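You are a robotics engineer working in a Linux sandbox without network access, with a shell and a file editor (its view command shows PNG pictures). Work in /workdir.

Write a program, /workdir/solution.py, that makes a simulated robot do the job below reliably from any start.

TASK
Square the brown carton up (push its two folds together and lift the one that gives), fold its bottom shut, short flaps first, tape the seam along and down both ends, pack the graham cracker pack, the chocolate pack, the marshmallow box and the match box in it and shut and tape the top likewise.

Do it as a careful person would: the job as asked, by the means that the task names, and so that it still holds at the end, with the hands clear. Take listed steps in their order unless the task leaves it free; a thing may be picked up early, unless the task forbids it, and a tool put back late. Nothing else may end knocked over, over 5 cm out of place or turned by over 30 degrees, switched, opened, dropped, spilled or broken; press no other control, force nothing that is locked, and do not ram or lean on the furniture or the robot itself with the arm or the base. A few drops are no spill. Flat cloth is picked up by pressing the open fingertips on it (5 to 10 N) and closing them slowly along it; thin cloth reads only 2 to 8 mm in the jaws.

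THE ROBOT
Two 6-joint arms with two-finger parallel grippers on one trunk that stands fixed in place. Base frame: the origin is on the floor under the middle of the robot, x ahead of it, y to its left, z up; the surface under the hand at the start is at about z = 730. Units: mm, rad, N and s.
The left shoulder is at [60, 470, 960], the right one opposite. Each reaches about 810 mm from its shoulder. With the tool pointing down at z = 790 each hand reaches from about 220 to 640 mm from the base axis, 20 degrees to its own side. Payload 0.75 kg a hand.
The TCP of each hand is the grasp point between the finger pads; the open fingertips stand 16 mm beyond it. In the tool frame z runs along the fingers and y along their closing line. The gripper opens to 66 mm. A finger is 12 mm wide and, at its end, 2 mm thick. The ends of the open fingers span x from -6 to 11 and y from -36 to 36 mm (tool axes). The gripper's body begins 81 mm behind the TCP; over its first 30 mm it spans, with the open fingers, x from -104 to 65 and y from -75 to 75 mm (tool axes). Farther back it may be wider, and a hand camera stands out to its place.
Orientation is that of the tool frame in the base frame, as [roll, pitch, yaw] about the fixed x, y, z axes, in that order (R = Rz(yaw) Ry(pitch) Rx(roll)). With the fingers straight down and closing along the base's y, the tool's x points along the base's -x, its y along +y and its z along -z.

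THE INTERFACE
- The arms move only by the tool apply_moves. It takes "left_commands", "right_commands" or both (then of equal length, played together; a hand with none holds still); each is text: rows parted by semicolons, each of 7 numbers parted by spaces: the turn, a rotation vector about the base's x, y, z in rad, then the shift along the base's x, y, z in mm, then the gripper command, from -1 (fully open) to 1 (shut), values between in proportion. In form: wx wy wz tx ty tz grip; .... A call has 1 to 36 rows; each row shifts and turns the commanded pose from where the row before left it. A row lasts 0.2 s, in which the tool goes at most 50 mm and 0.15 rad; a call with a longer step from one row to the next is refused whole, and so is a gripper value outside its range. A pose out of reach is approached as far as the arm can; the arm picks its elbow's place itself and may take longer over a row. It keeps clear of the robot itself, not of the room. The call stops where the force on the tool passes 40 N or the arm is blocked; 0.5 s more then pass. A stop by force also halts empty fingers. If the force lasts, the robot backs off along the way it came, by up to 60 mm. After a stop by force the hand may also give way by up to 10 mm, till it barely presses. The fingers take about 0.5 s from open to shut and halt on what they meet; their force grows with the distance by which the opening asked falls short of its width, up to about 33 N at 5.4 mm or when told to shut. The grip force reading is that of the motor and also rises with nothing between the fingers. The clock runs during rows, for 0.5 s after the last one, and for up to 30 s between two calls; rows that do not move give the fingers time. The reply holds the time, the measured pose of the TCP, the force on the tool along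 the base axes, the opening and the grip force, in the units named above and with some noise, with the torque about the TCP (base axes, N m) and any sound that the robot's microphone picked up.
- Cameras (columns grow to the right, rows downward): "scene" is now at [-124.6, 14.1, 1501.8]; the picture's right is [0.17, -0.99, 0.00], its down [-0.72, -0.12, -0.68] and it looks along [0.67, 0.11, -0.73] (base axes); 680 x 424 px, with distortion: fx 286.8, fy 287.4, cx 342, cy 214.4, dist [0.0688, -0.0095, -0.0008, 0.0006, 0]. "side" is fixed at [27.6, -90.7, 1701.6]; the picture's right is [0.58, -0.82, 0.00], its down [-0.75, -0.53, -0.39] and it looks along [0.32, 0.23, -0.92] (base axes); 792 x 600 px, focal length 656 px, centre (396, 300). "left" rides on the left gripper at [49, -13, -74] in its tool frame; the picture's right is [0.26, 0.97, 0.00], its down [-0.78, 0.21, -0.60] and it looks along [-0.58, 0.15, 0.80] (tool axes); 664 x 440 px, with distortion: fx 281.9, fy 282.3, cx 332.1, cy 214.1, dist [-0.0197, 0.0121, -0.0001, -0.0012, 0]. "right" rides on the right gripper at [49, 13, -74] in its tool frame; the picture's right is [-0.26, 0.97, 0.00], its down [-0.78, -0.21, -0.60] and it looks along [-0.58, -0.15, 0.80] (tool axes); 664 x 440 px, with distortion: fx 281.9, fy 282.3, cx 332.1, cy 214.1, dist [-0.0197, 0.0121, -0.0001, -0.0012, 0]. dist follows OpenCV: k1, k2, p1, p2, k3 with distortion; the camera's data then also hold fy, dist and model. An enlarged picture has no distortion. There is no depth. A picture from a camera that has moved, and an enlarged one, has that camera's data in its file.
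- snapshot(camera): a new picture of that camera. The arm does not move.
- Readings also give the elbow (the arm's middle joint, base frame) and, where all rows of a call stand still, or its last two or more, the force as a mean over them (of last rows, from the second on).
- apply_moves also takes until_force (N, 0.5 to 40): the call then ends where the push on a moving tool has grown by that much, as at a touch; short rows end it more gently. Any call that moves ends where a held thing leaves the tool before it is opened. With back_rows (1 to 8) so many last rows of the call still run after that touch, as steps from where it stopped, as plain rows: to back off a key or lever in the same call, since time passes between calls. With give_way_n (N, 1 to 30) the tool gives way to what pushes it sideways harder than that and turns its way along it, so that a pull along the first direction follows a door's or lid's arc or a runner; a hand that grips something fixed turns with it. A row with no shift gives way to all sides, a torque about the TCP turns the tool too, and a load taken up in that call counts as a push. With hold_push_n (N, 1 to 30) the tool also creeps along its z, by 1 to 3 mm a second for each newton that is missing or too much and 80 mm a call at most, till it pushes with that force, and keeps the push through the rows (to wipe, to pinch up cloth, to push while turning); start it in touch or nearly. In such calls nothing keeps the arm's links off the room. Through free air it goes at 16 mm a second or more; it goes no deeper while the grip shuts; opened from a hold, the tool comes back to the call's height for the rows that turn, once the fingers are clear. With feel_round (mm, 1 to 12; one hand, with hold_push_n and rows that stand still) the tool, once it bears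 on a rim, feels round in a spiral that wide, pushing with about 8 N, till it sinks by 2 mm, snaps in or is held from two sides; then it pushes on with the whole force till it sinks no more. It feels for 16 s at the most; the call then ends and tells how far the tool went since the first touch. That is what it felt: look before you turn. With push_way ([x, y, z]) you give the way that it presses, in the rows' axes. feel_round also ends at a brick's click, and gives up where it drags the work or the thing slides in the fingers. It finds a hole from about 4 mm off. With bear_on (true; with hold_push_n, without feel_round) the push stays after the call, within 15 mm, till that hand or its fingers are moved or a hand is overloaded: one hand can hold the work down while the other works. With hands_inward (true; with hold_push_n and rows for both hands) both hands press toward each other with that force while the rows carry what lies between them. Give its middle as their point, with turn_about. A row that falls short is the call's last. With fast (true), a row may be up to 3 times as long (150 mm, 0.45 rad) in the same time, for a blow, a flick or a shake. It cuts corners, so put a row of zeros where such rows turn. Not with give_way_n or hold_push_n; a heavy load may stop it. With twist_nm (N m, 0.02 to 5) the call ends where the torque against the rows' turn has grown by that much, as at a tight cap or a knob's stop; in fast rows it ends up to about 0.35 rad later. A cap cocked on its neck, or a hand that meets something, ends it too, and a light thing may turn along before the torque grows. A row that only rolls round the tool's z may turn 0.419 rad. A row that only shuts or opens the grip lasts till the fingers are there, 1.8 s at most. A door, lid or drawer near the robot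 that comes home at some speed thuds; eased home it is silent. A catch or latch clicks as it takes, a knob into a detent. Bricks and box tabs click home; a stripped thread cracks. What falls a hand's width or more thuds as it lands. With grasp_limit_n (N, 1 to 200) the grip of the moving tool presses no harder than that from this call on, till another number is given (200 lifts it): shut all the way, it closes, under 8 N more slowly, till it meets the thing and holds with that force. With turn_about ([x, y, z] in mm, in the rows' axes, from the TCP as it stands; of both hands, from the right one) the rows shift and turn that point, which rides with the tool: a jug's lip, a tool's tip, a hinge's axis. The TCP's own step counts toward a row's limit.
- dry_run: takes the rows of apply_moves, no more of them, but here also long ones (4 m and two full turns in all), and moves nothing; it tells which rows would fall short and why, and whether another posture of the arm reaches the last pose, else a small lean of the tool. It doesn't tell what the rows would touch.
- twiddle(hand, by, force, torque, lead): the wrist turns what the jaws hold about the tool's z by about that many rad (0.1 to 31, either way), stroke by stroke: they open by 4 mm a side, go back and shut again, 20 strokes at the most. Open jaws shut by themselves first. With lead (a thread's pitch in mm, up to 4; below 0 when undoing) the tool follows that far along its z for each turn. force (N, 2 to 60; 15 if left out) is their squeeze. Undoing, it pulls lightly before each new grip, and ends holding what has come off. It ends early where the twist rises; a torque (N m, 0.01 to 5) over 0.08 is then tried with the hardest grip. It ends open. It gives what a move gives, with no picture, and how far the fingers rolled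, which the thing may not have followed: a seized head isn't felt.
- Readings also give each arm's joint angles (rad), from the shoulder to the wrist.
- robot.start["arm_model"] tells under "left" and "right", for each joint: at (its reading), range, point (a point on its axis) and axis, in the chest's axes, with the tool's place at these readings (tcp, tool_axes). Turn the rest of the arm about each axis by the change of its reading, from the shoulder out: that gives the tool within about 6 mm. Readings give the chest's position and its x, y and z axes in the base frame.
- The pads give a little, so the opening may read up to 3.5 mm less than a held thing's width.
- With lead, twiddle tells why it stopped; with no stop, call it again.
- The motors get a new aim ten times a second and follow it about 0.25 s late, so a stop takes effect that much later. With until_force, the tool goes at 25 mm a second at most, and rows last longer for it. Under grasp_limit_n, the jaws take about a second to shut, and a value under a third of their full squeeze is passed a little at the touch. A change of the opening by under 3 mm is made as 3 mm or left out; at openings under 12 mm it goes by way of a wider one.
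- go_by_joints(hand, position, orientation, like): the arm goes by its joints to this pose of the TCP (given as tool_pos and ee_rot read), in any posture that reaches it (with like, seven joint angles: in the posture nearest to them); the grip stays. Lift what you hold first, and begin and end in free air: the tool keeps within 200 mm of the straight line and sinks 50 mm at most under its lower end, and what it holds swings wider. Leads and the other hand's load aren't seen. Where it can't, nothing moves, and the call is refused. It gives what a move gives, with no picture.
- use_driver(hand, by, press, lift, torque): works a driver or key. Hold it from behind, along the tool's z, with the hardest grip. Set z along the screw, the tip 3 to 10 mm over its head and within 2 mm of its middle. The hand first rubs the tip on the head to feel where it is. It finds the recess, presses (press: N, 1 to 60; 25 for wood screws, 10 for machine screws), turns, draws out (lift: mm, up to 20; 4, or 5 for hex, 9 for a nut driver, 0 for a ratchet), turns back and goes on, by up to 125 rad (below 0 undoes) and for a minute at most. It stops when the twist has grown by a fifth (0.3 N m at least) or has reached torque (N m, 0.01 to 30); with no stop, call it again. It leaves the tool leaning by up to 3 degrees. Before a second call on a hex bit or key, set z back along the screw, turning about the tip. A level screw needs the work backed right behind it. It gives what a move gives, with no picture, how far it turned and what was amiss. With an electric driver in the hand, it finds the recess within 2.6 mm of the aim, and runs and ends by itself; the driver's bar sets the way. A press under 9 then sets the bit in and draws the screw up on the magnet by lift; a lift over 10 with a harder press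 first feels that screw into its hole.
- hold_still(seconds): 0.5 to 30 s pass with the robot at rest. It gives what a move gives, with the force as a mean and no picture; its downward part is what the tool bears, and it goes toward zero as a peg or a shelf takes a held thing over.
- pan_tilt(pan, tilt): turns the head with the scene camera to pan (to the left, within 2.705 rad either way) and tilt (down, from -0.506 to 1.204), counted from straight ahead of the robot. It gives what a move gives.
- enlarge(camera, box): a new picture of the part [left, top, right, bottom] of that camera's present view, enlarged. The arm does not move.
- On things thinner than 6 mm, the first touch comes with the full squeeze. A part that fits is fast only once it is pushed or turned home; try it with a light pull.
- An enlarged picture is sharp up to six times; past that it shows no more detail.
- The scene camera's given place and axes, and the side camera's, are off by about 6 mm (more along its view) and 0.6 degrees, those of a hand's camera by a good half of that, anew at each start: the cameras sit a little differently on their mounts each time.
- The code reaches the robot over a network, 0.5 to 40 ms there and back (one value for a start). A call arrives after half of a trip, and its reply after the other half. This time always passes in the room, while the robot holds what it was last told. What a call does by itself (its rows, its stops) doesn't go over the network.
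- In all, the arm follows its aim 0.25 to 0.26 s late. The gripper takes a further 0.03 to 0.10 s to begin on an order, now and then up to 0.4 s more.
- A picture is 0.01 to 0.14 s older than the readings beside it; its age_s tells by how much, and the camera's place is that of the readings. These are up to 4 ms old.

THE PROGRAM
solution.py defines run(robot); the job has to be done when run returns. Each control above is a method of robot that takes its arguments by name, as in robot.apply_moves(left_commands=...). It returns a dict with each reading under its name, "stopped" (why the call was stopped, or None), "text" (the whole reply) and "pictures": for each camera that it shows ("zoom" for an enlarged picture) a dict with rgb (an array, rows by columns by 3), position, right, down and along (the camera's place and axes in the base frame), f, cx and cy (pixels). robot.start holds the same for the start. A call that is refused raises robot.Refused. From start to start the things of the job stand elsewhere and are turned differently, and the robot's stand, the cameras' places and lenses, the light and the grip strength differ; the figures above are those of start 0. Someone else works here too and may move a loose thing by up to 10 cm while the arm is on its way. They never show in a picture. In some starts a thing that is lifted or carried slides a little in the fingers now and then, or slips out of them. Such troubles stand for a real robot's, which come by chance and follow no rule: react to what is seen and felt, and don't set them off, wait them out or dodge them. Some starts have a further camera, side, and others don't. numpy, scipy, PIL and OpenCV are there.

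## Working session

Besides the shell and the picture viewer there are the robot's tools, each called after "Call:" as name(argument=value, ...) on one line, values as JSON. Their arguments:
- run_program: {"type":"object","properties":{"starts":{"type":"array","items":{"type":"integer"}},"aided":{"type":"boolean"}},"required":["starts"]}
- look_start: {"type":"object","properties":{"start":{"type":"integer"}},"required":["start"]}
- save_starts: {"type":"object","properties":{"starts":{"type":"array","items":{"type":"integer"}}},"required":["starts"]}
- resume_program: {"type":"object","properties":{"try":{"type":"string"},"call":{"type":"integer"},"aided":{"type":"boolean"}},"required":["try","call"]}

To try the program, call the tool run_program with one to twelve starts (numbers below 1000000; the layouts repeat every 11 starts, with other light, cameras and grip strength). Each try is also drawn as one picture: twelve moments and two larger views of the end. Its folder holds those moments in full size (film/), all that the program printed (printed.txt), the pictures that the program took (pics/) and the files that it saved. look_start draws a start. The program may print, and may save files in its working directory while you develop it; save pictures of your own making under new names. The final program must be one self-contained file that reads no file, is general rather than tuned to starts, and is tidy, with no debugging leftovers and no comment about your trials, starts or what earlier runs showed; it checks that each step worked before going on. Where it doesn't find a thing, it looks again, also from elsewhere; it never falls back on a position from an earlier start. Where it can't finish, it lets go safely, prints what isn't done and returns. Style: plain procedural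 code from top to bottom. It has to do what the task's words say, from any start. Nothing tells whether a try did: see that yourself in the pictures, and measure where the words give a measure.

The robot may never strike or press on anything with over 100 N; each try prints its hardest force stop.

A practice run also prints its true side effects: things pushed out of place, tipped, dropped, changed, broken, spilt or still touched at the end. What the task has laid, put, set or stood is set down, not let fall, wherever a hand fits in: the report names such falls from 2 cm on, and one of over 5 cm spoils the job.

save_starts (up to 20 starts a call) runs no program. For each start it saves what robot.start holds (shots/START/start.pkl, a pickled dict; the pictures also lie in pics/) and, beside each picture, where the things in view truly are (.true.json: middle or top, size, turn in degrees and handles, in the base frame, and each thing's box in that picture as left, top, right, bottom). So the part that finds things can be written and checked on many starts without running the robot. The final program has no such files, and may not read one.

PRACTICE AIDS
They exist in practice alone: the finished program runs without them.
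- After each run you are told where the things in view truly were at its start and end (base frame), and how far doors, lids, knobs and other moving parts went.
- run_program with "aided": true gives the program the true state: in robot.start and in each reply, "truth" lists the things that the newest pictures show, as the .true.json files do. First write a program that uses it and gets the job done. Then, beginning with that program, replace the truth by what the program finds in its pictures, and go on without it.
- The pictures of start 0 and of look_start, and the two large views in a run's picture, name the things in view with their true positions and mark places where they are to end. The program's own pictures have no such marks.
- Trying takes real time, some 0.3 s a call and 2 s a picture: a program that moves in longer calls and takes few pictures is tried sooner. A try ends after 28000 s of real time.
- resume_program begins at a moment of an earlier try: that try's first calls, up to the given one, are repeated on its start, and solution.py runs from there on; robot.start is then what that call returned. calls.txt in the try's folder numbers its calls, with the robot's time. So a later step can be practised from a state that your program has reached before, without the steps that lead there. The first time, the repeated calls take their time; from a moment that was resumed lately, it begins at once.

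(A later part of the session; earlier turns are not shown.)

```bash
cd /workdir && wc -l src/*.py && cat src/5things.py
```

```text
  102 src/1kin.py
  314 src/2core.py
  234 src/3see.py
  116 src/4survey.py
  232 src/5things.py
  161 src/6square.py
  195 src/7flaps.py
  216 src/8atape.py
  112 src/8bturn.py
   81 src/8cpack.py
   27 src/8drun.py
   76 src/9dev.py
 1866 total


# ---------------------------------------------------------------- the gun and the packs on the table

PACKS = {'chocolate pack': ('purple', vec(125, 50, 26)), 'match box': ('yellow', vec(85, 48, 26)),
         'graham cracker pack': ('green', vec(125, 55, 40)), 'marshmallow box': ('pink', vec(105, 56, 42))}
HUB, ROLLER = vec(34.5, 7.5, 29), vec(141.5, -50.5, 29)
RING = [vec(np.cos(a), np.sin(a), 0) for a in np.linspace(0, 2 * np.pi, 20, endpoint=False)]
HANDLE = [[x, -18 + y * b, 29 + z * c] for x in (-152, -27) for b, c in ((11, 11), (5, 17)) for y in (-1, 1) for z in (-1, 1)]
# A model lists the colours, those it may border on and the convex parts of each of a thing's pieces.
GUN = [(('roll',), ('table', 'paper'), [[HUB + 54.5 * r + z * Z for r in RING for z in (-24, 24)]]),
       (('red',), ('roll',), [[HUB + 37 * r + z * Z for r in RING for z in (23, 24)]]),
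       (('red',), ('table', 'card'), [HANDLE])]
GUN_DOCK, PACKING_STATION = vec(470, -455, 55), vec(375, -5, 0)
# A grip is the fingertips' place and the tool's orientation in the thing's own frame.
SHOVE_GRIP = vec(-60, -18, 13), DOWN
WORK_GRIP = vec(-60, -18, 15), turn(Y, -45) @ DOWN @ turn(Z, 180)


def locate(model, view, guess):
    """The pose of a thing that lies near a guess; None if it is not there."""
    rims = []
    for k, (colours, beyond, parts) in enumerate(model):
        inside = silhouette(view, placed(parts, guess))
        rims.append((view, k, *rim(view, colours, beyond, area=0.4 * inside.sum() * ('lit' in colours), within=grown(inside, 40))))
    fits = [fit_outlines(rims, lambda pose: [placed(parts, pose) for *_, parts in model], guess + turn(Z, guess[2]) @ Y * aside, (20, 20, 10))
            for aside in (0, -7, 7)]
    pose, doubt, count = max(fits, key=lambda fit: fit[2])
    (colour, *_), _, body = model[-1]
    inside, own = silhouette(view, placed(body, pose)), tidied(mask(view, colour), 3)
    area = max(inside.sum(), 1)
    past_ends = silhouette(view, placed(np.array(body) * vec(1.35, 1, 1), pose)) & ~grown(inside, 2 + 0.03 * area ** 0.5)
    filled, spilt = (own & inside).sum() / area, (own & past_ends).sum() / area
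    empty = (stretches(view, ('dull table',), 0.4 * area) & inside).sum() / area
    note('   locate', view['camera'], colour, pose, doubt, count, np.round(100 * vec(filled, empty, spilt)))
    there = filled > 0.12 and empty < 0.18 and (spilt < 0.025 or model is GUN)
    outlined = doubt.max() < 3.5 and count > 50
    return pose if there and (outlined or model is not GUN and view['camera'] in HANDS and filled > 0.4) else None


def find_gun():
    for view in looks(vec(480, -420, TABLE), 700):
        patches = blobs(view, 'red', 45, fill=3)[:4]
        hubs = [middle for middle, long, short, _ in patches if 55 < short and long < 100]
        handles = [middle for middle, long, short, _ in patches if long > 70]
        for hub, handle in ((a, b) for a in hubs for b in handles if 80 < np.linalg.norm(a - b) < 170):
            yaw = np.degrees(np.arctan2(*(hub - handle)[::-1])) - 11
            pose = locate(GUN, view, np.r_[hub - (turn(Z, yaw) @ HUB)[:2], yaw])
            if pose is not None:
                return pose
    raise Trouble('the tape gun is not in sight')


def pack_model(name):
    colour, size = PACKS[name]
    return [((colour, 'lit'), ('dull table', 'shade'), [block(size)])]


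def find_pack(name):
    """A pack's pose on the table, and the view that shows it."""
    colour, size = PACKS[name]
    for view in looks(vec(440, 200, TABLE), 850):
        for middle, _, _, yaw in blobs(view, colour, size[2] / 2)[:2]:
            for more in (0, 30, -30, 90):
                pose = locate(pack_model(name), view, np.r_[middle, yaw + more])
                if pose is not None:
                    return pose, view
    raise Trouble('the %s is not in sight' % name)


def gripping(pose, grip, height=0.):
    return placed(grip[0], pose) + height * Z, turn(Z, pose[2]) @ grip[1]


def take(hand, model, pose, grip, width, squeeze, like=None):
    """Look closely at a thing, from ever nearer, and shut the fingers on it. Returns its pose."""
    jaws(**{hand: 66})
    for height in (110, 65, 80, 65):
        travel(hand, gripping(pose, grip, height), like)
        settle(hand)
        seen = locate(model, hand_view(hand), pose)
        if seen is not None:
            before, pose = pose, seen
            if height < 100 and np.abs(pose - before).max() < 4:
                break
    need(seen is not None, 'a thing is not where it was')
    go(hand, gripping(pose, grip, 36), step=15)
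    settle(hand, within=0.7)
    for height in (24, 12, 0):
        need(go(hand, gripping(pose, grip, height), step=6) and lag(hand)[2] > -5, 'the fingers came down on something')
    settle(hand)
    jaws(**{hand: 0}, grasp_limit_n=squeeze)
    rep('   took', hand)
    need(abs(gap(hand) - width) < 5, 'the fingers missed their grip')
    return pose


def let_go(hand, opening=66):
    jaws(**{hand: opening}, grasp_limit_n=FULL_SQUEEZE)
    shift(hand, 80 * Z, step=15)


def shove_gun(goal):
    """Slide the gun over the table to a pose, and note where it came from."""
    for _ in range(3):
        pose = find_gun()
        if 'gun home' in state and np.all(np.abs(pose - goal) < (20, 20, 8)):
            return
        pose = take('right', GUN, pose, SHOVE_GRIP, 22, FULL_SQUEEZE)
        note('   gun', pose, tr('tape gun'))
        state.setdefault('gun home', pose)
        go('right', [gripping(pose + (goal - pose) * part, SHOVE_GRIP, 1) for part in np.linspace(0, 1, 7)[1:]], step=12)
        settle('right', within=2)
        let_go('right')
        park('right')
    raise Trouble('the tape gun does not stay where it is put')


def in_reach(*poses):
    """Whether the left hand gets to these poses, and keeps off the robot's deck."""
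    postures = (posture('left', pose) for pose in poses)
    return all(q is not None and not on_deck(hand_points('left', q - joint_offset['left']) - 3 * X) for q in postures)


def pack_grips(pose, size, leans=(0,), rolls=(0,), bulk=None, lift=110):
    """Grips across a pack's width that the left hand can reach, clear of a bulk, the most upright first."""
    tilts = sorted(((lean, roll) for lean in leans for roll in rolls), key=lambda tilt: abs(tilt[0]) + 3 * abs(tilt[1]))
    attitudes = [turn(Y, lean) @ turn(X, roll) @ DOWN @ turn(Z, flip) for lean, roll in tilts for flip in (0, 180)]
    grips = [(vec(8 * R[0, 0], 0, min(size[2] - 14, 23 - 15 * abs(R[2, 1]))), R) for R in attitudes]
    farther = pose + 14 * unit(np.r_[pose[:2] - SHOULDER['left'][:2], 0])

    def usable(grip):
        p, R = gripping(pose, grip)
        return (in_reach(*(gripping(at, grip, height) for at in (farther, pose) for height in (0, lift)))
                and not (bulk and touches(bulk, p + (HAND_POINTS - TIP * Z) @ R.T)))

    return list(filter(usable, grips))


def fetching_grips(pose, size):
    return pack_grips(pose, size, range(-30, 31, 10), (0, -6, 6), state.get('bulk'))


def packing_grips(pose, size, margin=0):
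    """Upright grips on a pack that keep the hand off the carton, as it stands open for packing."""
    bulk = placed(0 * Z, PACKING_STATION), X, vec(LENGTH / 2 + 5, WIDTH / 2 + 58, HEIGHT + FLAP) + margin
    return pack_grips(pose, size, bulk=bulk, lift=175)


def best_spots(view, pose, size, spots, most):
    """Spots for a pack, near and free ones first, where other things take up at most that share of the room it needs."""
    free = cv2.medianBlur(mask(view, 'table'), 9) | grown(silhouette(view, placed([block(size)], pose)), 5)
    room = np.stack(np.meshgrid(*[np.linspace(-0.5, 0.5, 20)] * 2, [0]), axis=-1)[:, :, 0] * (size + vec(30, 36, 0))
    taken = [(spot, 1 - mask_at(view, free, placed(room, spot)).mean()) for spot in spots]
    return [spot for spot, part in sorted(taken, key=lambda item: np.linalg.norm(item[0] - pose) + 4000 * item[1]) if part <= most]


def slide(name, pose, view):
    """Press the shut fingertips on a pack that the jaws cannot get round, and draw it to where they can."""
    size = PACKS[name][1]

    def stroke(by, lean, flip):
        top = placed(size[2] * Z, pose) - 3 * unit(by)
        return [(p, frame(leaning(-unit(by), degrees), flip * by)) for p, degrees in ((top, lean), (top + by, min(lean, 28)))]

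    spots = [pose + far * turn(Z, heading) @ X for far in (30, 50, 80, 120, 170) for heading in range(0, 360, 30)]
    shifts = (spot - pose for spot in best_spots(view, pose, size, spots, 1) if fetching_grips(0.2 * pose + 0.8 * spot, size))
    strokes = (stroke(by, lean, flip) for by in shifts for lean in (35, 25, 45, 15, 53) for flip in (1, -1))
    start, end = next((ends for ends in strokes if in_reach(*(raised(at, height) for at in ends for height in (-12, 50)))), (None, None))
    need(start, 'there is no way to move the ' + name)
    note('   slide', end[0] - start[0], start[1][:, 2])
    jaws(left=0)
    travel('left', raised(start, 50))
    go('left', raised(start, 10))
    settle('left')
    if creep({'left': -Z}, 24, give=8, step=1.5, push=8):
        rep('   on it', 'left')
        go('left', raised(end, (aim('left')[0] - start[0])[2]), step=6)
    shift('left', 55 * Z)


def carry(name, pose, grip, way, step):
    """Take a pack that was picked up at a pose along a way; if it meets something, put it back."""
    def held():
        return abs(gap('left') - PACKS[name][1][1]) < 6

    try:
        need(go('left', way, step) and held(), 'the %s did not get to its place' % name)
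    except Trouble:
        p, R = aim('left')
        if held():
            go('left', [(vec(p[0], p[1], TABLE + 200), R), gripping(pose, grip, 175), gripping(pose, grip, 2)], step=12)
        raise


def relay(name, pose, view):
    """Lift a pack to a free spot where it can be taken for packing."""
    size = PACKS[name][1]
    spots = [vec(x, y, pose[2] + (yaw - pose[2] + 90) % 180 - 90) for x in range(280, 620, 20) for y in range(170, 470, 20) for yaw in (0, 90)]
    spots = [spot for spot in best_spots(view, pose, size, spots, 0.04) if packing_grips(spot, size, 10)]
    ways = ((grip, spot) for grip in fetching_grips(pose, size) for spot in spots
            if plan({'left': [gripping(pose, grip, 70), gripping(spot, grip, 70), gripping(spot, grip)]}, 30,
                    {'left': posture('left', gripping(pose, grip))}))
    grip, spot = next(ways, (None, None))
    need(grip, 'there is no free spot for the ' + name)
    pose = take('left', pack_model(name), pose, grip, size[1], PACK_SQUEEZE)
    note('   to', spot, 'grip', grip[1][:, 2])
    carry(name, pose, grip, [gripping(pose, grip, 70), gripping(spot, grip, 70), gripping(spot, grip, 12)], 15)
    go('left', gripping(spot, grip, 1), step=5)
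    let_go('left')


def fetch(name):
    """A pack's pose, once it lies where it can be taken for packing: not in the carton's way, too far off or too near."""
    size = PACKS[name][1]
    for _ in range(6):
        pose, view = find_pack(name)
        note('  ', name, pose, tr(name))
        if packing_grips(pose, size):
            return pose
        if fetching_grips(pose, size):
            relay(name, pose, view)
        else:
            slide(name, pose, view)
        park('left')
    raise Trouble('the %s does not stay where it is put' % name)


def make_room():
    insist(shove_gun, GUN_DOCK)
    for name in PACKS:
        insist(fetch, name)
```

```bash
cd /workdir && cat src/1kin.py src/2core.py
```

```text
import cv2
import numpy as np
from scipy.optimize import least_squares
from scipy.spatial.transform import Rotation

HANDS = ('left', 'right')
X, Y, Z = np.eye(3)
SHOULDER = {'left': np.array([60., 470., 960.]), 'right': np.array([60., -470., 960.])}
JOINT_SIGN = {'left': np.array([-1, 1, 1, -1, 1, -1]), 'right': np.ones(6)}
JOINT_LOW = np.array([-3.03, -1.79, 0.06, -3.03, -1.81, -3.03])
JOINT_HIGH = np.array([3.03, 1.20, 3.08, 3.03, 2.17, 3.03])
UPPER_ARM, ELBOW_LEAN, FOREARM, WRIST = 305.85, 0.196, 300., 199.7
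TIP = 16.
DECK_FRONT, DECK_TOP = 190., 836.
HAND_HULL = np.array([[0, 34, 16], [0, -34, 16], [0, 75, -90], [0, -75, -90], [-104, 0, -100], [65, 0, -85],
                      [0, 35, -200], [0, -35, -200], [35, 0, -200], [-35, 0, -200]], float)
HAND_POINTS = np.array([a + (b - a) * t for a in HAND_HULL for b in HAND_HULL for t in np.arange(0, 0.55, 0.1)])
TOOL_IN_WRIST = np.array([[0., 0., 1.], [0., 1., 0.], [-1., 0., 0.]])

joint_offset = {hand: np.zeros(6) for hand in HANDS}


def vec(*a):
    return np.array(a, float)


def unit(v):
    return np.asarray(v, float) / np.linalg.norm(v)


def about(axis, angle):
    """Rotation by an angle in rad about a unit axis."""
    x, y, z = axis
    k = np.array([[0, -z, y], [z, 0, -x], [-y, x, 0]])
    return np.eye(3) + np.sin(angle) * k + (1 - np.cos(angle)) * k @ k


def turn(axis, degrees):
    return about(axis, np.radians(degrees))


def rotvec(R):
    return Rotation.from_matrix(R).as_rotvec()


def rotation(v):
    return cv2.Rodrigues(np.asarray(v, float))[0]


def wrap(a):
    return (a + np.pi) % (2 * np.pi) - np.pi


def forward(hand, q):
    upper = about(Z, q[0]) @ about(Y, q[1] + ELBOW_LEAN)
    fore = about(Z, q[0]) @ about(Y, q[1] + q[2] - np.pi / 2)
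    R = fore @ about(X, q[3]) @ about(Y, q[4]) @ about(X, q[5]) @ TOOL_IN_WRIST
    return SHOULDER[hand] + UPPER_ARM * upper[:, 2] + FOREARM * fore[:, 0] + WRIST * R[:, 2], R


def on_deck(points):
    return np.any((points[:, 0] < DECK_FRONT) & (points[:, 2] < DECK_TOP))


def inverse(hand, p, R, like):
    """Joint angles for a pose, in the posture nearest to `like`; None where there are none."""
    w = p - WRIST * R[:, 2] - SHOULDER[hand]
    d = np.linalg.norm(w)
    if not 120 < d < UPPER_ARM + FOREARM - 3 or on_deck(p + HAND_HULL @ R.T):
        return None
    heading = np.arctan2(w[1], w[0])
    lean = np.arctan2(np.hypot(w[0], w[1]), w[2])
    at_shoulder = np.arccos((UPPER_ARM ** 2 + d * d - FOREARM ** 2) / (2 * UPPER_ARM * d))
    at_elbow = np.arccos((UPPER_ARM ** 2 + FOREARM ** 2 - d * d) / (2 * UPPER_ARM * FOREARM))
    q1 = lean - at_shoulder - ELBOW_LEAN
    q2 = np.pi - at_elbow + ELBOW_LEAN
    M = (about(Z, heading) @ about(Y, q1 + q2 - np.pi / 2)).T @ R @ TOOL_IN_WRIST.T
    q4 = np.arccos(np.clip(M[0, 0], -1, 1))
    q3, q5 = np.arctan2(M[1, 0], -M[2, 0]), np.arctan2(M[0, 1], M[0, 2])
    q = vec(heading, q1, q2, q3, q4, q5)
    if like is not None:
        wrists = [like[3:] + wrap(wrist - like[3:]) for wrist in (q[3:], vec(q3 + np.pi, -q4, q5 + np.pi))]
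        q[3:] = min(wrists, key=lambda wrist: np.abs(wrist - like[3:]).sum())
    motors = q - joint_offset[hand]
    return q if np.all(motors > JOINT_LOW) and np.all(motors < JOINT_HIGH) else None


def follow(hand, tips, R, q):
    """The next posture on a path; where the wrist is nearly straight, the tool may lean a little off."""
    wanted = R
    for _ in range(4):
        reached = inverse(hand, tips - TIP * R[:, 2], R, q)
        if reached is None or abs(reached[3] - q[3]) < 0.3:
            break
        roll = q[3] + np.clip(reached[3] - q[3], -0.2, 0.2)
        fore = about(Z, reached[0]) @ about(Y, reached[1] + reached[2] - np.pi / 2) @ about(X, roll)
        bend = np.arctan2(-fore[:, 2] @ wanted[:, 2], fore[:, 0] @ wanted[:, 2])
        rest = (fore @ about(Y, bend)).T @ wanted @ TOOL_IN_WRIST.T
        R = fore @ about(Y, bend) @ about(X, np.arctan2(rest[2, 1], rest[1, 1])) @ TOOL_IN_WRIST
    if reached is None or np.abs(reached - q).max() > 0.5 or R[:, 2] @ wanted[:, 2] < 0.99:
        return None
    return reached


# ---------------------------------------------------------------- moving the arms

TABLE, LEAFLET_FOOT = 730., 590.
DOWN = np.diag([-1., 1., -1.])
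state = {}


class Trouble(Exception):
    """A step cannot be done."""


def need(condition, trouble):
    if not condition:
        raise Trouble(trouble)


def frame(z, y):
    """Tool orientation with the fingers along z, closing as nearly along y as can be."""
    z = unit(z)
    y = unit(y - z * (y @ z))
    return np.column_stack([np.cross(y, z), y, z])


def leaning(toward, degrees):
    """Finger direction: down, with the tips ahead in a level direction."""
    return -Z * np.cos(np.radians(degrees)) + toward * np.sin(np.radians(degrees))


def read_pose(hand):
    """The TCP's pose as the motors tell it."""
    reading = state['reading']
    return np.array(reading[hand + '_tool_pos']), Rotation.from_euler('xyz', reading[hand + '_ee_rot']).as_matrix()


def read_joints(hand):
    rough = np.array(state['reading'][hand + '_joint angles'])[[0, 1, 3, 4, 5, 6]] * JOINT_SIGN[hand]
    fine = inverse(hand, *read_pose(hand), rough)
    return rough if fine is None or np.abs(fine - rough).max() > 0.01 else fine


def joints(hand):
    return read_joints(hand) + joint_offset[hand]


def tip_pose(hand):
    """Where the fingertips' end is, and the tool's orientation."""
    p, R = forward(hand, joints(hand))
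    return p + TIP * R[:, 2], R


def tip(hand):
    return tip_pose(hand)[0]


def force(hand):
    return np.array(state['reading'][hand + '_contact_force'])


def gap(hand):
    return state['reading'][hand + '_finger_gap']


def aim(hand):
    """The fingertip pose that the hand was last sent to."""
    p, R = forward(hand, state[hand]['q'])
    return p + TIP * R[:, 2], R


def lag(hand):
    """How far the fingertips are held back from their aim."""
    return aim(hand)[0] - tip(hand)


def with_play(hand):
    """The joint command that brings a joint to its aim against friction and sag."""
    arm = state[hand]
    q = arm['q']
    p, R = forward(hand, q)
    elbow = UPPER_ARM * np.sin(q[1] + ELBOW_LEAN) / 100
    load = np.linalg.norm((p - 100 * R[:, 2] - SHOULDER[hand])[:2]) / 100
    up = vec(3.5, 11.5 - 4.9 * elbow - 0.4 * load, -1.5, 4, 10, 4) / 1000
    down = vec(-3, -9.5 - 6.5 * elbow - 4 * load, -19, -4, 0, -4) / 1000
    command = q - joint_offset[hand] + arm['trim'] + (up + down) / 2 + arm['way'] * (up - down) / 2
    return np.clip(command, JOINT_LOW, JOINT_HIGH)


def next_rows(hands):
    """The rows that take the hands' commanded poses to their joint commands."""
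    steps = {}
    for hand in hands:
        arm = state[hand]
        p, R = forward(hand, with_play(hand))
        steps[hand] = np.r_[rotvec(R @ arm['sent'][1].T), p - arm['sent'][0]]
        arm['sent'] = p, R
    count = 1 + int(max(max(np.linalg.norm(s[:3]) / 0.148, np.linalg.norm(s[3:]) / 49) for s in steps.values()))
    return {hand: [' '.join('%.5f' % v for v in np.r_[s / count, np.clip(1 - state[hand]['gap'] / 33, -1, 1)])] * count
            for hand, s in steps.items()}


def take_over(hand):
    """Give the hand a known commanded pose, where it has come to rest."""
    p, R = read_pose(hand)
    p = p + 3 * Z + 5 * X * on_deck(p + HAND_POINTS @ R.T + 6 * X)
    try:
        state['reading'] = state['robot'].go_by_joints(hand=hand, position=list(p), orientation=list(state['reading'][hand + '_ee_rot']),
                                                       like=list(state['reading'][hand + '_joint angles']))
    except state['robot'].Refused:
        pass
    state[hand].update(q=joints(hand), way=np.zeros(6), trim=np.zeros(6), sent=(p, R))


def send(rows, **options):
    """Play rows for one or both hands; True unless the robot stopped them."""
    for first in range(0, len(next(iter(rows.values()))), 36):
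        commands = {hand + '_commands': ';'.join(r[first:first + 36]) for hand, r in rows.items()}
        state['reading'] = state['robot'].apply_moves(**commands, **options)
        state['rips'] += sum(line.count('rip') for line in state['reading']['text'].splitlines() if line.startswith('heard'))
        if state['reading']['stopped'] or 'out of reach' in state['reading']['text']:
            note('   STOP', state['reading']['stopped'] or [l[:200] for l in state['reading']['text'].splitlines() if 'out of reach' in l], [np.round(joints(h), 2).tolist() for h in rows])
            state['halted'] = state['reading']['stopped']
            for hand in HANDS:
                take_over(hand)
            return False
    return True


def plan(paths, step, start=None):
    """Joint angles, row by row, along straight lines through fingertip poses; None if out of reach."""
    q = {hand: state[hand]['q'] if start is None else start[hand] for hand in paths}
    planned = {hand: [] for hand in paths}
    for k in range(max(len(path) for path in paths.values())):
        legs, count = {}, 1
        for hand, path in paths.items():
            p, R = forward(hand, q[hand])
            p = p + TIP * R[:, 2]
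            goal, attitude = path[min(k, len(path) - 1)]
            legs[hand] = p, R, goal - p, rotvec(attitude @ R.T)
            count = max(count, np.linalg.norm(goal - p) / step, np.linalg.norm(legs[hand][3]) * 330 / step)
        count = int(np.ceil(count - 1e-3))
        for hand, (p, R, shift, spin) in legs.items():
            for part in np.arange(1, count + 1) / count:
                attitude = rotation(spin * part) @ R
                reached = follow(hand, p + shift * part, attitude, q[hand])
                if reached is None:
                    note('   unreachable', hand, p + shift * part, attitude[:, 2], np.round(q[hand], 2).tolist()) if start is None and (step < 30 or len(paths) > 1) else 0
                    return None
                q[hand] = reached
                planned[hand].append(reached)
    return planned


def play(planned, tries=3):
    """Go through planned postures; where the arm merely fell short of one, go on from the next."""
    rows = {hand: [] for hand in planned}
    for postures in zip(*planned.values()):
        for hand, q in zip(planned, postures):
            arm = state[hand]
            change = q - arm['q']
            arm['way'] = np.clip(arm['way'] + change / 0.001, -1, 1)
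            arm['trim'] = arm['trim'] * np.exp(-np.abs(change).max() / 0.5)
            arm['q'] = q
        for hand, more in next_rows(planned).items():
            rows[hand] += more
    if send(rows):
        return True
    if state['halted'] or tries == 1:
        return False
    reached = np.argmin(sum(np.abs(np.array(planned[hand]) - joints(hand)).sum(axis=1) for hand in planned))
    return play({hand: postures[reached + 1:] or postures[-1:] for hand, postures in planned.items()}, tries - 1)


def move(left=None, right=None, step=30.):
    """Move one or both hands through fingertip poses (position, orientation), in step with each other."""
    paths = {hand: path if isinstance(path, list) else [path]
             for hand, path in zip(HANDS, (left, right)) if path is not None}
    planned = plan(paths, step)
    need(planned, 'a pose is out of reach')
    return play(planned)


def go(hand, path, step=30.):
    return move(**{hand: path}, step=step)


def shift(hand, by, step=30.):
    p, R = aim(hand)
    return go(hand, (p + by, R), step)


def settle(*hands, within=1.0):
    """Trim the joint commands of free hands till the tips read where they were sent."""
    for _ in range(5):
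        astray = [hand for hand in hands if np.linalg.norm(tip(hand) - aim(hand)[0]) > within]
        for hand in astray:
            arm = state[hand]
            error = np.clip(arm['q'] - joints(hand), -0.03, 0.03)
            off = np.abs(error) > vec(1, 1, 1.3, 3, 2.5, 8) * within / 1000
            onward = error * arm['way'] > 0
            arm['trim'] = arm['trim'] + off * error * np.where(onward, 0.9, 0.4)
            arm['way'] = np.where(off, np.sign(error), arm['way'])
        if not astray or not send(next_rows(astray)):
            return


def creep(ways, most, give=4., step=2., push=np.inf):
    """Advance hands, each along its own way, till they give or push that much; whether all did."""
    free = {hand: force(hand) for hand in ways}
    for _ in range(int(most / step)):
        if not move(**{hand: (aim(hand)[0] + step * way, aim(hand)[1]) for hand, way in ways.items()}):
            return False
        ways = {hand: way for hand, way in ways.items() if lag(hand) @ way < give and (free[hand] - force(hand)) @ way < push}
        if not ways:
            return True
    return False


def raised(pose, height):
    return pose[0] + height * Z, pose[1]


def together(poses):
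    """Paths for both hands from a list of poses for both."""
    return {hand: [pose[hand] for pose in poses] for hand in HANDS}


def jaws(left=None, right=None, **options):
    """Set the openings, in mm."""
    openings = {hand: opening for hand, opening in zip(HANDS, (left, right)) if opening is not None}
    for hand, opening in openings.items():
        state[hand]['gap'] = opening
    return send(next_rows(openings), **options)


def posture(hand, pose, like=None):
    """Joint angles for a fingertip pose, with the wrist bent its usual way; None if out of reach."""
    p, R = pose
    return inverse(hand, p - TIP * R[:, 2], R, like)


def ease(hand, pose):
    """How far, in rad, the joints are from their limits and the elbow from straight at a pose; 0 if out of reach."""
    q = posture(hand, pose)
    return 0 if q is None else min((q - JOINT_LOW).min(), (JOINT_HIGH - q).min(), q[2] - 0.4)


def blend(start, goal):
    """Postures, row by row, along a line in joint space; while the wrist passes through straight, the other joints wait."""
    stops = [start, goal]
    if start[4] * goal[4] < 0:
        straight = start + (goal - start) * start[4] / (start[4] - goal[4])
        stops[1:1] = [np.r_[straight[:4], 0.25 * np.sign(q[4]), straight[5]] for q in stops]
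    return [q for a, b in zip(stops, stops[1:])
            for q in np.linspace(a, b, 2 + int(np.abs((b - a) * vec(15, 15, 12, 8, 8, 8)).max()))[1:]]


def swing(hand, pose, like=None):
    """Go through free air to a fingertip pose, along a line in joint space."""
    goal = posture(hand, pose, like)
    need(goal is not None, 'a pose is out of reach')
    return play({hand: blend(state[hand]['q'], goal)})


def begin(robot):
    state.update(robot=robot, reading=robot.start, rips=0,
                 full={hand: [0, 0, *robot.start['pictures'][hand]['rgb'].shape[1::-1]] for hand in HANDS})
    for hand in HANDS:
        state[hand] = {'gap': 66. if gap(hand) > 63 else max(gap(hand) - 8, 0)}
        take_over(hand)


def touches(bulk, points):
    """Whether any point is in or close to an upright block: the middle of its foot, its way and its extents."""
    middle, way, size = bulk
    local = (points - middle) @ np.column_stack([way, np.cross(Z, way), Z])
    return np.any(np.all(np.abs(local) < size + 12, axis=1))


def hand_points(hand, q):
    p, R = forward(hand, q)
    return p + HAND_POINTS @ R.T


def clear(hand, postures):
    """Whether the hand stays off the carton, and well above the table, in all these postures."""
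    for q in postures:
        hull = hand_points(hand, q)
        if np.any(hull[:, 2] < TABLE + 68) or on_deck(hull):
            return False
        if np.any((hull[:, 0] > LEAFLET_FOOT + 0.7 * (hull[:, 2] - TABLE)) & (np.abs(hull[:, 1] + 90) < 300)):
            return False
        if 'bulk' in state and touches(state['bulk'], hull):
            return False
    return True


def climb(hand, q, height):
    """Postures that raise the hand from one by a height: straight up if it can, else from the shoulder."""
    p, R = forward(hand, q)
    planned = plan({hand: [(p + TIP * R[:, 2] + height * Z, R)]}, 30., {hand: q})
    return [q] + (planned[hand] if planned else blend(q, q - vec(0, height / 450, 0, 0, 0, 0)))


def travel(hand, pose, like=None):
    """Go to a fingertip pose, over the carton and the things on the table."""
    goal = posture(hand, pose, like)
    need(goal is not None, 'a pose is out of reach')
    rises, sinks = ([climb(hand, q, height) if height else [q] for height in range(0, 300, 40)] for q in (state[hand]['q'], goal))
    for rise, sink in sorted(((a, b) for a in rises for b in sinks), key=lambda ends: len(ends[0]) + len(ends[1])):
        across = blend(rise[-1], sink[-1])
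        if clear(hand, across):
            return need(play({hand: rise[1:] + across + sink[-2::-1]}), 'the %s hand was stopped on its way' % hand)
    raise Trouble('the %s hand finds no free way' % hand)
```

```bash
cd /workdir && cat dev/mock.py
```

```text
import sys,pickle,json,glob,os,numpy as np,traceback
os.makedirs('/tmp/mock',exist_ok=True); os.chdir('/tmp/mock')
def one(st):
    if os.path.exists('log.txt'): os.remove('log.txt')
    G={}; exec(compile(open('/workdir/solution.py').read(),'solution.py','exec'),G)
    start=pickle.load(open(f'/workdir/shots/{st}/start.pkl','rb')); T={}
    for f in glob.glob(f'/workdir/shots/{st}/pics/*.true.json'):
        for t in json.load(open(f))['things']: T[t['name']]=t
    GUN={2:(470,-415,5),4:(535,-439,-3),5:(438,-366,33),7:(480,-440,5),8:(414,-388,-8),9:(420,-400,10),10:(474,-416,10)}
    if 'red tape gun' not in T: g=GUN[st]; T['red tape gun']=dict(name='red tape gun',centre=[g[0],g[1],759],yaw=g[2],tilt=0)
    start['truth']=list(T.values())
    class Rb:
        class Refused(Exception): pass
        def __init__(s): s.start=start; s.r=dict(start); s.r['stopped']=None; s.r['text']=''; s.n=0
        def put(s,h):
            q=G['state'][h]['q']-G['joint_offset'][h]; p,R=G['forward'](h,q)
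            s.r[h+'_tool_pos']=list(p); s.r[h+'_ee_rot']=list(G['Rotation'].from_matrix(R).as_euler('xyz'))
            s.r[h+'_joint angles']=list(np.insert(q*G['JOINT_SIGN'][h],2,0)); s.r[h+'_finger_gap']=G['state'][h]['gap']
        def apply_moves(s,**k):
            s.n+=1
            for h in('left','right'):
                if h+'_commands' in k:
                    A=np.array([[float(x) for x in r.split()] for r in k[h+'_commands'].split(';')])
                    if np.linalg.norm(A[:,3:6],axis=1).max()>50 or np.linalg.norm(A[:,:3],axis=1).max()>.15: print('ROW TOO LONG')
                s.put(h)
            s.r['t']=round(s.r['t']+.5+.2*len(A),1); return dict(s.r)
        def enlarge(s,camera,box):
            assert box[2]>box[0] and box[3]>box[1] and min(box)>=0,box
            return {'pictures':{'zoom':start['pictures'][camera]},'truth':start['truth']}
        def snapshot(s,camera): return {'pictures':{camera:start['pictures'][camera]},'truth':start['truth']}
        def __getattr__(s,n): return lambda **k: dict(s.r,pictures=None)
    rb=Rb()
    if G['RESUME']:
        _,d,jo,_,_=pickle.loads(G['zlib'].decompress(G['base64'].b64decode(G['RESUME']))); G['state'].update(d); G['joint_offset'].update(jo); rb.put('left'); rb.put('right'); start.update(rb.r)
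    G['T']=T; exec(open('/workdir/dev/stubs.py').read(),G)
    G['run'](rb); L=open('log.txt').read()
    print(st,[l for l in L.split('\n') if l.startswith('FAILED')] or 'ok',rb.n,'moves',rb.r['t'],'s')
    if 'v' in sys.argv: print(L)
    print('   tight:',*[f'{k[0]}/{k[1]} r{v[0]:.0f} j{v[1]:.2f} d{v[2]:.0f};' for k,v in G['REACH'].items() if (v[0]>585 or v[1]<.15 or v[2]<15) and k[0]!='survey'])
for a in sys.argv[1:]:
    if a=='all': [one(s) for s in range(11)]
    elif a not in 'vq': one(int(a))
```

```bash
cd /workdir && cat dev/stubs.py; cat src/3see.py src/4survey.py
```

```text
def fit_outlines(rims,shapes,guess,spread,gates=None):
    shapes(np.asarray(guess,float)); return np.asarray(guess,float),np.asarray(spread,float)*.02,200*len(rims)
def calibrate(views,flat): return np.r_[flat,np.zeros(30)],np.zeros(33),200*len(views)
def rim(*a,**k): return np.zeros((100,2)),np.zeros((100,2))
W={n:np.r_[t['centre'][:2],t['yaw']] for n,t in T.items() if 'yaw' in t and 'centre' in t}
W['flat']=np.r_[placed(-115*X,W['brown carton'])[:2],W['brown carton'][2]]; seen={}
def find_flat():
    seen['flat']=seen.get('flat',0)+1
    return (BENCH+eval(__import__('os').environ.get('OFF','0')) if seen.get('dragged') else W['flat']),scene_view(vec(400,-60,TABLE),900)
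def locate(model,view,guess): return np.asarray(guess,float)
def find_gun(): return seen.get('gun',W['red tape gun'])
def find_pack(name): seen['pack']=name; return W[name],scene_view(vec(400,-60,TABLE),900)
def best_spots(view,pose,size,spots,most):
    ok=lambda s: all(cv2.rotatedRectangleIntersection((tuple(s[:2]),tuple(size[:2]+(30,36)),s[2]),(tuple(W[n][:2]),tuple(PACKS[n][1][:2]),W[n][2]))[0]==0 for n in PACKS if n!=seen['pack'])
    return sorted((s for s in spots if most==1 or ok(s)),key=lambda s:np.linalg.norm(s-pose)+200*(not ok(s)))
def share(view,parts,*c):
    p=np.asarray(parts)[0]; r=cv2.minAreaRect(p[:,:2].astype(np.float32))
    return float(all(cv2.rotatedRectangleIntersection(r,(tuple(W[n][:2]),tuple(PACKS[n][1][:2]),W[n][2]))[0]==0 for n in PACKS))
def creep(ways,most,give=4.,step=2.):
    if give==6: seen['dragged']=1
    move(**{h:(aim(h)[0]+w*min(most/2,14),aim(h)[1]) for h,w in ways.items()}); return True
_need=need
def need(c,t):
    if not c and not any(k in t for k in ('missed','did not get to','do not give','does not take','slipped')): _need(c,t)
_let=let_go; _take=take
def take(hand,model,pose,grip,*a,**k): seen['grip']=grip; return _take(hand,model,pose,grip,*a,**k)
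def let_go(hand,*a,**k):
    p,R=aim(hand); K=R@seen['grip'][1].T; pose=np.r_[(p-K@seen['grip'][0])[:2],np.degrees(np.arctan2(K[1,0],K[0,0]))]
    if hand=='right': seen['gun']=pose
    else: W[seen['pack']]=pose
    _let(hand,*a,**k)
_play=play
def play(planned,**k):
    import inspect
    fn=next(f.function for f in inspect.stack(0)[1:] if f.function not in('move','go','shift','travel','swing','creep','park','let_go','<lambda>'))
    for h,qs_ in planned.items():
        for q in qs_:
            p,R=forward(h,q); d=np.linalg.norm(p-WRIST*R[:,2]-SHOULDER[h]); m=min((q-JOINT_LOW).min(),(JOINT_HIGH-q).min()); hull=p+HAND_HULL@R.T
            deck=np.maximum(hull[:,0]-DECK_FRONT,hull[:,2]-DECK_TOP).min()
            o=REACH.setdefault((fn,h[0]),[0,9,999]); o[:]=max(o[0],d),min(o[1],m),min(o[2],deck)
    if 'q' in __import__('sys').argv: note('      ',fn,*[(h[0],round(np.linalg.norm(forward(h,v[-1])[0]-WRIST*forward(h,v[-1])[1][:,2]-SHOULDER[h])),np.round(v[-1],2).tolist()) for h,v in planned.items()])
    return _play(planned,**k)
REACH={}
def true_gun(): return None
if 'gun home' in state: seen['gun']=GUN_DOCK
def bare(*a): return False
def sight_gun():
    go('right', rolling(END + 5, 40, 80), step=12)
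_share=share
def share(view,parts,*c): return 0. if len(parts)==5 else _share(view,parts,*c)
_lag=lag
def lag(hand):
    import inspect
    if inspect.stack(0)[1].function=='excess': return -SIDE[hand]*Y*max(0,88-np.linalg.norm(aim('left')[0]-aim('right')[0])/2)
    return _lag(hand)

def see_carton(shapes,height):
    state['view']=scene_view(placed(height*Z,state['box']),680)
    fn=[f.function for f in __import__('inspect').stack(0)]
    k=next((k for k in ('stand_up','tip_over','set_upright') if k in fn),None); seen[k]=seen.get(k,-1)+1
    return (0 if len(shapes)==1 else seen[k] if k!='set_upright' else 1-seen[k]),np.asarray(state['box'],float)
def moved(): pass

def table_top(view,height=0): return (PLAN[...,0]>float(__import__('os').environ.get('EDGE',230))).astype(np.uint8)
def fit_carton(*a): return None
_gap=gap
def gap(hand): return 22. if __import__('inspect').stack(0)[1].function=='lay_gun' else _gap(hand)
_shift=shift
def shift(hand,by,step=30.):
    if __import__('inspect').stack(0)[1].function=='slide' and by[2]==0: W[seen['pack']]=W[seen['pack']]+.88*by; seen.pop('dragged',0) if 0 else 0
    return _shift(hand,by,step)
def creep(ways,most,give=4.,step=2.,push=0):
    if give==6: seen['dragged']=1
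    move(**{h:(aim(h)[0]+w*min(most/2,14),aim(h)[1]) for h,w in ways.items()}); return True
for _n,_v in eval(__import__('os').environ.get('PUT','{}')).items(): W[next(n for n in W if n.startswith(_n))]=vec(*_v)


# ---------------------------------------------------------------- seeing

# hue from, hue to (degrees, counted on past 360), saturation from, saturation to, least brightness
COLOURS = {'card': (18, 48, 0.25, 0.64, 0.18), 'table': (60, 150, 0.09, 0.31, 0.11), 'paper': (0, 360, 0, 0.2, 0.5),
           'green': (70, 135, 0.35, 1, 0.12), 'purple': (250, 322, 0.25, 1, 0.12), 'pink': (322, 368, 0.18, 0.56, 0.25),
           'yellow': (35, 58, 0.62, 1, 0.2), 'red': (350, 374, 0.58, 1, 0.15), 'roll': (15, 36, 0.68, 1, 0.15),
           'dull table': (60, 170, 0.07, 0.31, 0.11), 'shade': (40, 62, 0.09, 0.5, 0.11), 'inside': (12, 140, 0.3, 1, 0.02),
           'lit': (0, 360, 0, 1, 0)}
# Limits of brightness, against the table's.
LIGHT = {'dull table': (0, 1.33), 'shade': (0, 0.8), 'lit': (0.8, np.inf)}
TABLE_TINT = np.float32([0.894, 1, 0.793])
CORNERS = np.array([[x, y, z] for x in (-0.5, 0.5) for y in (-0.5, 0.5) for z in (-0.5, 0.5)])
MOUNT_SPREAD = {'left': vec(2.5, 2.5, 5, 0.005, 0.005, 0.005), 'right': vec(2.5, 2.5, 5, 0.005, 0.005, 0.005),
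                'scene': vec(4, 4, 8, 0.008, 0.008, 0.008)}
OFFSET_SPREAD = np.radians([0.7, 0.5, 0.5, 2.5, 2, 2.5])
PLAN = np.stack(np.meshgrid(np.arange(150, 860, 2.), np.arange(-720, 560, 2.), [TABLE]), axis=-1)[:, :, 0]

LENGTH, WIDTH, HEIGHT, FLAP, BOARD = 230., 160., 100., 80., 3.5

mount_error = {camera: np.zeros(6) for camera in MOUNT_SPREAD}
balance = {}


def as_view(camera, picture):
    """A picture with its colours balanced on the table, and with what is needed to place its camera."""
    view = dict(picture, camera=camera, place=np.array(picture['position']),
                axes=np.column_stack([picture['right'], picture['down'], picture['along']]))
    rgb = cv2.GaussianBlur(picture['rgb'].astype(np.float32) / 255, (0, 0), 0.8)
    hue, saturation, brightness = cv2.split(cv2.cvtColor(rgb, cv2.COLOR_RGB2HSV))
    table = rgb[(hue > 56) & (hue < 175) & (saturation > 0.08) & (saturation < 0.36) & (brightness > 0.15)]
    if len(table) > 0.05 * hue.size:
        balance[camera] = TABLE_TINT / np.median(table / table[:, 1:2], axis=0), np.median(table[:, 1])
    gain, view['level'] = balance.get(camera, (1, 0.4))
    view['hsv'] = cv2.cvtColor(rgb * gain, cv2.COLOR_RGB2HSV)
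    if camera in HANDS:
        p, R = read_pose(camera)
        view.update(joints=read_joints(camera), place=R.T @ (view['place'] - p), axes=R.T @ view['axes'])
    return view


def eye(view):
    """The calibrated place and axes of the camera that took a view."""
    camera = view['camera']
    error = mount_error[camera]
    place, axes = view['place'] + view['axes'] @ error[:3], view['axes'] @ rotation(error[3:])
    if camera in HANDS:
        p, R = forward(camera, view['joints'] + joint_offset[camera])
        return p + R @ place, R @ axes
    return place, axes


def project(view, points):
    place, axes = eye(view)
    local = (points - place) @ axes
    return local[..., :2] / np.maximum(local[..., 2:], 15) * view['f'] + vec(view['cx'], view['cy'])


def hand_view(hand):
    reply = state['robot'].enlarge(camera=hand, box=state['full'][hand])
    return as_view(hand, reply['pictures']['zoom'])


def scene_view(point, width):
    """An enlarged picture from the head, about `width` mm across at a point."""
    whole = state['scene']
    rows, columns = whole['rgb'].shape[:2]
    half = min(width * whole['f'] / np.linalg.norm(point - whole['place']), columns) / 2 * vec(1, rows / columns)
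    middle = np.clip(project(whole, point), half, vec(columns, rows) - half)
    reply = state['robot'].enlarge(camera='scene', box=[int(v) for v in np.r_[middle - half, middle + half]])
    return as_view('scene', reply['pictures']['zoom'])


def sample(view, kind, points):
    """A picture's colours, as 'rgb' or 'hsv', at points."""
    pixels = np.clip(project(view, points), 0, np.array(view[kind].shape[1::-1]) - 1).astype(int)
    return view[kind][pixels[..., 1], pixels[..., 0]]


def mask(view, *colours):
    hue, saturation, brightness = cv2.split(view['hsv'])
    found = np.zeros(hue.shape, bool)
    for colour in colours:
        first, last, pale, strong, dark = COLOURS[colour]
        dim, bright = vec(*LIGHT.get(colour, (0, np.inf))) * view['level']
        found |= (((hue - first) % 360 <= last - first) & (saturation >= pale) & (saturation <= strong)
                  & (brightness >= max(dark, dim)) & (brightness <= bright))
    return found.astype(np.uint8)


def tidied(cells, least, fill=1):
    """A mask without its specks and gaps."""
    cells = cv2.morphologyEx(cells, cv2.MORPH_OPEN, np.ones((least, least), np.uint8))
    return cv2.morphologyEx(cells, cv2.MORPH_CLOSE, np.ones((fill, fill), np.uint8))


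def stretches(view, colours, area):
    """The patches of these colours that are larger than an area, in pixels."""
    _, labels, stats, _ = cv2.connectedComponentsWithStats(tidied(mask(view, *colours), 5))
    return ((labels > 0) & (stats[:, cv2.CC_STAT_AREA] > area)[labels]).astype(np.uint8)


def grown(cells, by):
    return cv2.dilate(cells, np.ones((1 + 2 * int(by),) * 2, np.uint8))


def rim(view, colours, beyond=('table',), most=250, area=0, within=1):
    """Pixels where the colours beyond a thing end near its own, each with its outward direction."""
    outside = stretches(view, beyond, area)
    near = grown(tidied(mask(view, *colours) & ~outside, 3), 4)
    rows, columns = np.nonzero(within & near & outside & grown(1 - outside, 1))
    keep = slice(None, None, 1 + len(rows) // most)
    rows, columns = rows[keep], columns[keep]
    soft = cv2.GaussianBlur(outside.astype(np.float32), (0, 0), 2)
    outward = np.column_stack([cv2.Sobel(soft, -1, *order)[rows, columns] for order in ((1, 0), (0, 1))])
    outward /= np.linalg.norm(outward, axis=1, keepdims=True) + 1e-9
    return np.column_stack([columns, rows]) + 0.5 - 0.8 * outward, outward


def off_outline(view, parts, pixels):
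    """How far pixels lie outside the outline of convex parts, and which way that outline faces there."""
    distance, facing = np.full(len(pixels), np.inf), np.zeros((len(pixels), 2))
    for flat in project(view, np.asarray(parts)):
        corners = flat[cv2.convexHull(flat.astype(np.float32), returnPoints=False)[:, 0]]
        sides = np.roll(corners, -1, axis=0) - corners
        normals = sides[:, ::-1] * vec(1, -1) / (np.linalg.norm(sides, axis=1, keepdims=True) + 1e-9)
        beyond = pixels @ normals.T - (corners * normals).sum(axis=1)
        nearer = beyond.max(axis=1) < distance
        distance[nearer], facing[nearer] = beyond.max(axis=1)[nearer], normals[beyond.argmax(axis=1)[nearer]]
    return distance, facing


def fit_outlines(rims, shapes, guess, spread, gates=(40, 15, 5, 2.5)):
    """Fit numbers to rims (view, shape's name, pixels, outward); shapes(numbers) gives the parts under each name.

    Returns the numbers, their uncertainty and how many pixels agree."""
    guess, spread = np.asarray(guess, float), np.asarray(spread, float)
    scaled = np.zeros(len(guess))
    for gate in gates:
        parts, kept = shapes(guess + spread * scaled), []
        for view, name, pixels, outward in rims:
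            distance, facing = off_outline(view, parts[name], pixels)
            kept.append((view, name, pixels[(np.abs(distance) < gate) & ((facing * outward).sum(axis=1) > 0.7)]))

        def misses(numbers):
            parts = shapes(guess + spread * numbers)
            distance = np.concatenate([off_outline(view, parts[name], pixels)[0] for view, name, pixels in kept])
            return np.r_[np.sign(distance) * np.sqrt(np.log1p((5 * distance / gate) ** 2)) * gate / 15, numbers]

        solved = least_squares(misses, scaled, diff_step=None, max_nfev=12, ftol=1e-3, method='trf')
        scaled = solved.x
    doubt = spread * np.sqrt(np.diag(np.linalg.inv(solved.jac.T @ solved.jac)))
    shapes(guess + spread * scaled)
    return guess + spread * scaled, doubt, sum(len(pixels) for _, _, pixels in kept)


def placed(parts, pose):
    """Parts given about a point on the table, put at a pose (x, y, yaw in degrees)."""
    return np.asarray(parts) @ turn(Z, pose[2]).T + vec(pose[0], pose[1], TABLE)


def slab(start, end, half):
    """A board that runs from one (x, z) to another, with its inner face there, `half` to either side in y."""
    along = unit(np.subtract(end, start))
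    return [[x - along[1] * t, y, z + along[0] * t] for x, z in (start, end) for y in (-half, half) for t in (0, BOARD)]


def lying(angle):
    """The tube on its side, about its left fold, with the short walls at an angle to the table."""
    left, low, rise = vec(0, BOARD), vec(LENGTH, BOARD), WIDTH * vec(np.cos(np.radians(angle)), np.sin(np.radians(angle)))
    return [slab(low, left, 132.5), slab(left, left + rise, 128.5), slab(left + rise, low + rise, 132.5), slab(low + rise, low, 128.5)]


def block(size, middle=None):
    return CORNERS * size + (size[2] / 2 * Z if middle is None else middle)


def silhouette(view, parts):
    inside = np.zeros(view['rgb'].shape[:2], np.uint8)
    for flat in project(view, np.asarray(parts)):
        cv2.fillConvexPoly(inside, cv2.convexHull(np.clip(flat, -5000, 5000).astype(np.int32)), 1)
    return inside


def share(view, parts, *colours):
    """How much of the parts' picture has one of these colours."""
    inside = silhouette(view, parts)
    return (cv2.medianBlur(mask(view, *colours), 9) & inside).sum() / max(inside.sum(), 1)


def mask_at(view, cells, grid):
    """A picture's mask at a grid of points; 0 where they are out of view."""
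    pixels = (project(view, grid) - 0.5).astype(np.float32)
    return cv2.remap(cells, pixels[..., 0], pixels[..., 1], cv2.INTER_NEAREST)


def plan_view(view, colour, height):
    """In which cells of the plan a colour is seen, if it lies at a height above the table."""
    return mask_at(view, mask(view, colour), PLAN + height * Z)


def table_top(view, height=0):
    """The cells of the plan that have the table behind them."""
    cells = tidied(plan_view(view, 'table', height), 11)
    return cv2.fillConvexPoly(cells, cv2.convexHull(cv2.findNonZero(cells)), 1) if cells.any() else cells


def blobs(view, colour, height, fill=9, least=3):
    """Patches of a colour on the table, the largest first, as (middle, long and short side, yaw of the long side)."""
    cells = tidied(tidied(plan_view(view, colour, height) & table_top(view, height), 3, fill), least)
    found = []
    for contour in sorted(cv2.findContours(cells, cv2.RETR_EXTERNAL, cv2.CHAIN_APPROX_SIMPLE)[0], key=cv2.contourArea)[::-1]:
        middle, sides, yaw = cv2.minAreaRect(contour)
        found.append((PLAN[0, 0, :2] + 2 * vec(*middle), 2 * max(sides), 2 * min(sides), yaw + 90 * (sides[1] > sides[0])))
    return found


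def calibrate(views, flat):
    """Find the joints' offsets and the cameras' mounts from views of the flat carton; returns its pose."""
    def shapes(numbers):
        for k, hand in enumerate(HANDS):
            joint_offset[hand] = numbers[3 + 6 * k:9 + 6 * k]
        for k, camera in enumerate(MOUNT_SPREAD):
            mount_error[camera] = numbers[15 + 6 * k:21 + 6 * k]
        return {'flat': placed(lying(2), numbers)}

    rims = []
    for view in views:
        pixels, outward = rim(view, ('card',), most=5000)
        near = np.nonzero(np.abs(off_outline(view, placed(lying(2), flat), pixels)[0]) < 70)[0]
        rims.append((view, 'flat', pixels[near[::1 + len(near) // 140]], outward[near[::1 + len(near) // 140]]))
    spread = np.r_[15, 15, 2, OFFSET_SPREAD, OFFSET_SPREAD, np.concatenate(list(MOUNT_SPREAD.values()))]
    return fit_outlines(rims, shapes, np.r_[flat, np.zeros(30)], spread, gates=(60, 30, 15, 8, 4, 2.5))


# ---------------------------------------------------------------- taking stock

PARKED = {'left': (vec(260, 520, 1050), DOWN), 'right': (vec(260, -520, 1050), DOWN)}
LENS = {'left': vec(49, -13, -74), 'right': vec(49, 13, -74)}
GAZE = {'left': vec(-0.40, 0.10, 0.91), 'right': vec(-0.40, -0.10, 0.91)}
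SIDE = {'left': 1, 'right': -1}
PACK_SQUEEZE, FULL_SQUEEZE = 8, 200


def parked(hand):
    return np.linalg.norm(aim(hand)[0] - PARKED[hand][0]) < 15


def park(*hands):
    for hand in hands:
        if not parked(hand):
            travel(hand, PARKED[hand])


def withdraw():
    """Let go, and take both hands up and away."""
    jaws(66, 66, grasp_limit_n=FULL_SQUEEZE)
    for hand in HANDS:
        p, R = aim(hand)
        ways = ({hand: [(p + way, R)]} for way in (70 * Z, 70 * unit(Z - R[:, 2]), -70 * R[:, 2], 20 * Z))
        if not parked(hand):
            play(next(filter(None, (plan(way, 12) for way in ways)), {hand: [state[hand]['q']]}))
    park(*HANDS)


def insist(step, *arguments):
    """Do a step that begins with a new look; after trouble, get clear and begin it anew."""
    for _ in range(3):
        try:
            return step(*arguments)
        except Trouble as trouble:
            note('   TROUBLE', repr(trouble), where(trouble)); dlook(w=900, tag='trouble')
            print('Trying again, as %s.' % trouble)
            withdraw()
    return step(*arguments)


def viewpoint(hand, place, target, roll):
    """The fingertip pose that puts a hand's camera at a place, with a target in the free part of its picture."""
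    R = frame(target - place, Y) @ turn(Z, roll) @ frame(GAZE[hand], Y).T
    return place + R @ (TIP * Z - LENS[hand]), R


def view_from(hand, places, target):
    """Take a parked hand's camera to one of these places for a picture of a target; None if it gets to none."""
    poses = [viewpoint(hand, place, target, roll) for place in places for roll in range(0, 360, 30)]
    poses = [pose for pose in poses if ease(hand, pose) > 0 and clear(hand, [posture(hand, pose)])]
    if not poses:
        return None
    travel(hand, max(poses, key=lambda pose: min(ease(hand, pose), 0.25)))
    view = hand_view(hand)
    park(hand)
    return view


def looks(point, width):
    """Views of a place, as they are asked for: from the head, close and wide, then from the hands that are free."""
    yield scene_view(point, width)
    yield scene_view(point, 1.5 * width)
    for hand in sorted(filter(parked, HANDS), key=lambda hand: -SIDE[hand] * point[1]):
        view = view_from(hand, [vec(x, point[1] + SIDE[hand] * y, 1100) for x in (380, 300) for y in (60, 160)], point)
        if view:
            yield view


def find_flat():
    """The flat carton's pose: the middle of its left fold, and the yaw of the way to the right one."""
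    for view in looks(vec(400, -60, TABLE), 900):
        for middle, long, short, yaw in blobs(view, 'card', 8, fill=7, least=19):
            if 340 < long < 440 and 170 < short < 310:
                yaw = yaw % 180 - 180
                guess = np.r_[middle - 195 * (turn(Z, yaw) @ X)[:2], yaw]
                pose, _, count = fit_outlines([(view, 0, *rim(view, ('card',)))], lambda pose: [placed(lying(2), pose)], guess, (20, 20, 5))
                if count > 50:
                    return pose, view
    raise Trouble('the flat carton is not in sight')


def survey():
    """Look at the flat carton from many postures, to learn where the hands and the cameras truly are."""
    jaws(66, 66)
    park(*HANDS)
    state['robot'].pan_tilt(pan=-0.04, tilt=0.9)
    state['scene'] = as_view('scene', state['robot'].snapshot(camera='scene')['pictures']['scene'])
    for _ in range(3):
        flat, overview = find_flat()
        middle, views = placed(195 * X, flat), [overview]
        for hand in HANDS:
            places = [vec(x, SIDE[hand] * y, z) for x, y, z in ((250, 0, 1020), (300, 170, 1040), (460, 120, 1060), (390, -40, 1080))]
            poses = [viewpoint(hand, place, middle, roll) for place in places for roll in range(0, 360, 45)]
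            options = [q for q in (posture(hand, pose) for pose in poses) if q is not None and clear(hand, [q])]
            chosen = options[:1]
            while len(chosen) < 10:
                chosen.append(max(options, key=lambda q: min(np.abs((q - c) * vec(2, 2, 2, 2, 2, 1)).sum() for c in chosen)))
            while chosen:
                chosen.sort(key=lambda q: -np.abs(q - state[hand]['q']).max())
                way = blend(state[hand]['q'], chosen.pop())
                if clear(hand, way) and play({hand: way}):
                    views.append(hand_view(hand))
            park(hand)
        if np.abs(find_flat()[0] - flat).max() < 6:
            break
    numbers, doubt, count = calibrate(views, flat)
    note('calibrated', len(views), count, 'flat', numbers[:3], 'offsets', np.degrees(numbers[3:15]), 'scene', numbers[27:30], np.degrees(numbers[30:]))
    for hand in HANDS:
        state[hand]['q'] = state[hand]['q'] + joint_offset[hand]
    need(count > 40 * len(views), 'the cameras do not agree about the carton')
    state['edge'] = np.median(PLAN[0, table_top(overview)[np.abs(PLAN[:, 0, 1] + 60) < 200].argmax(axis=1), 0])
    note('edge', state['edge'])
```

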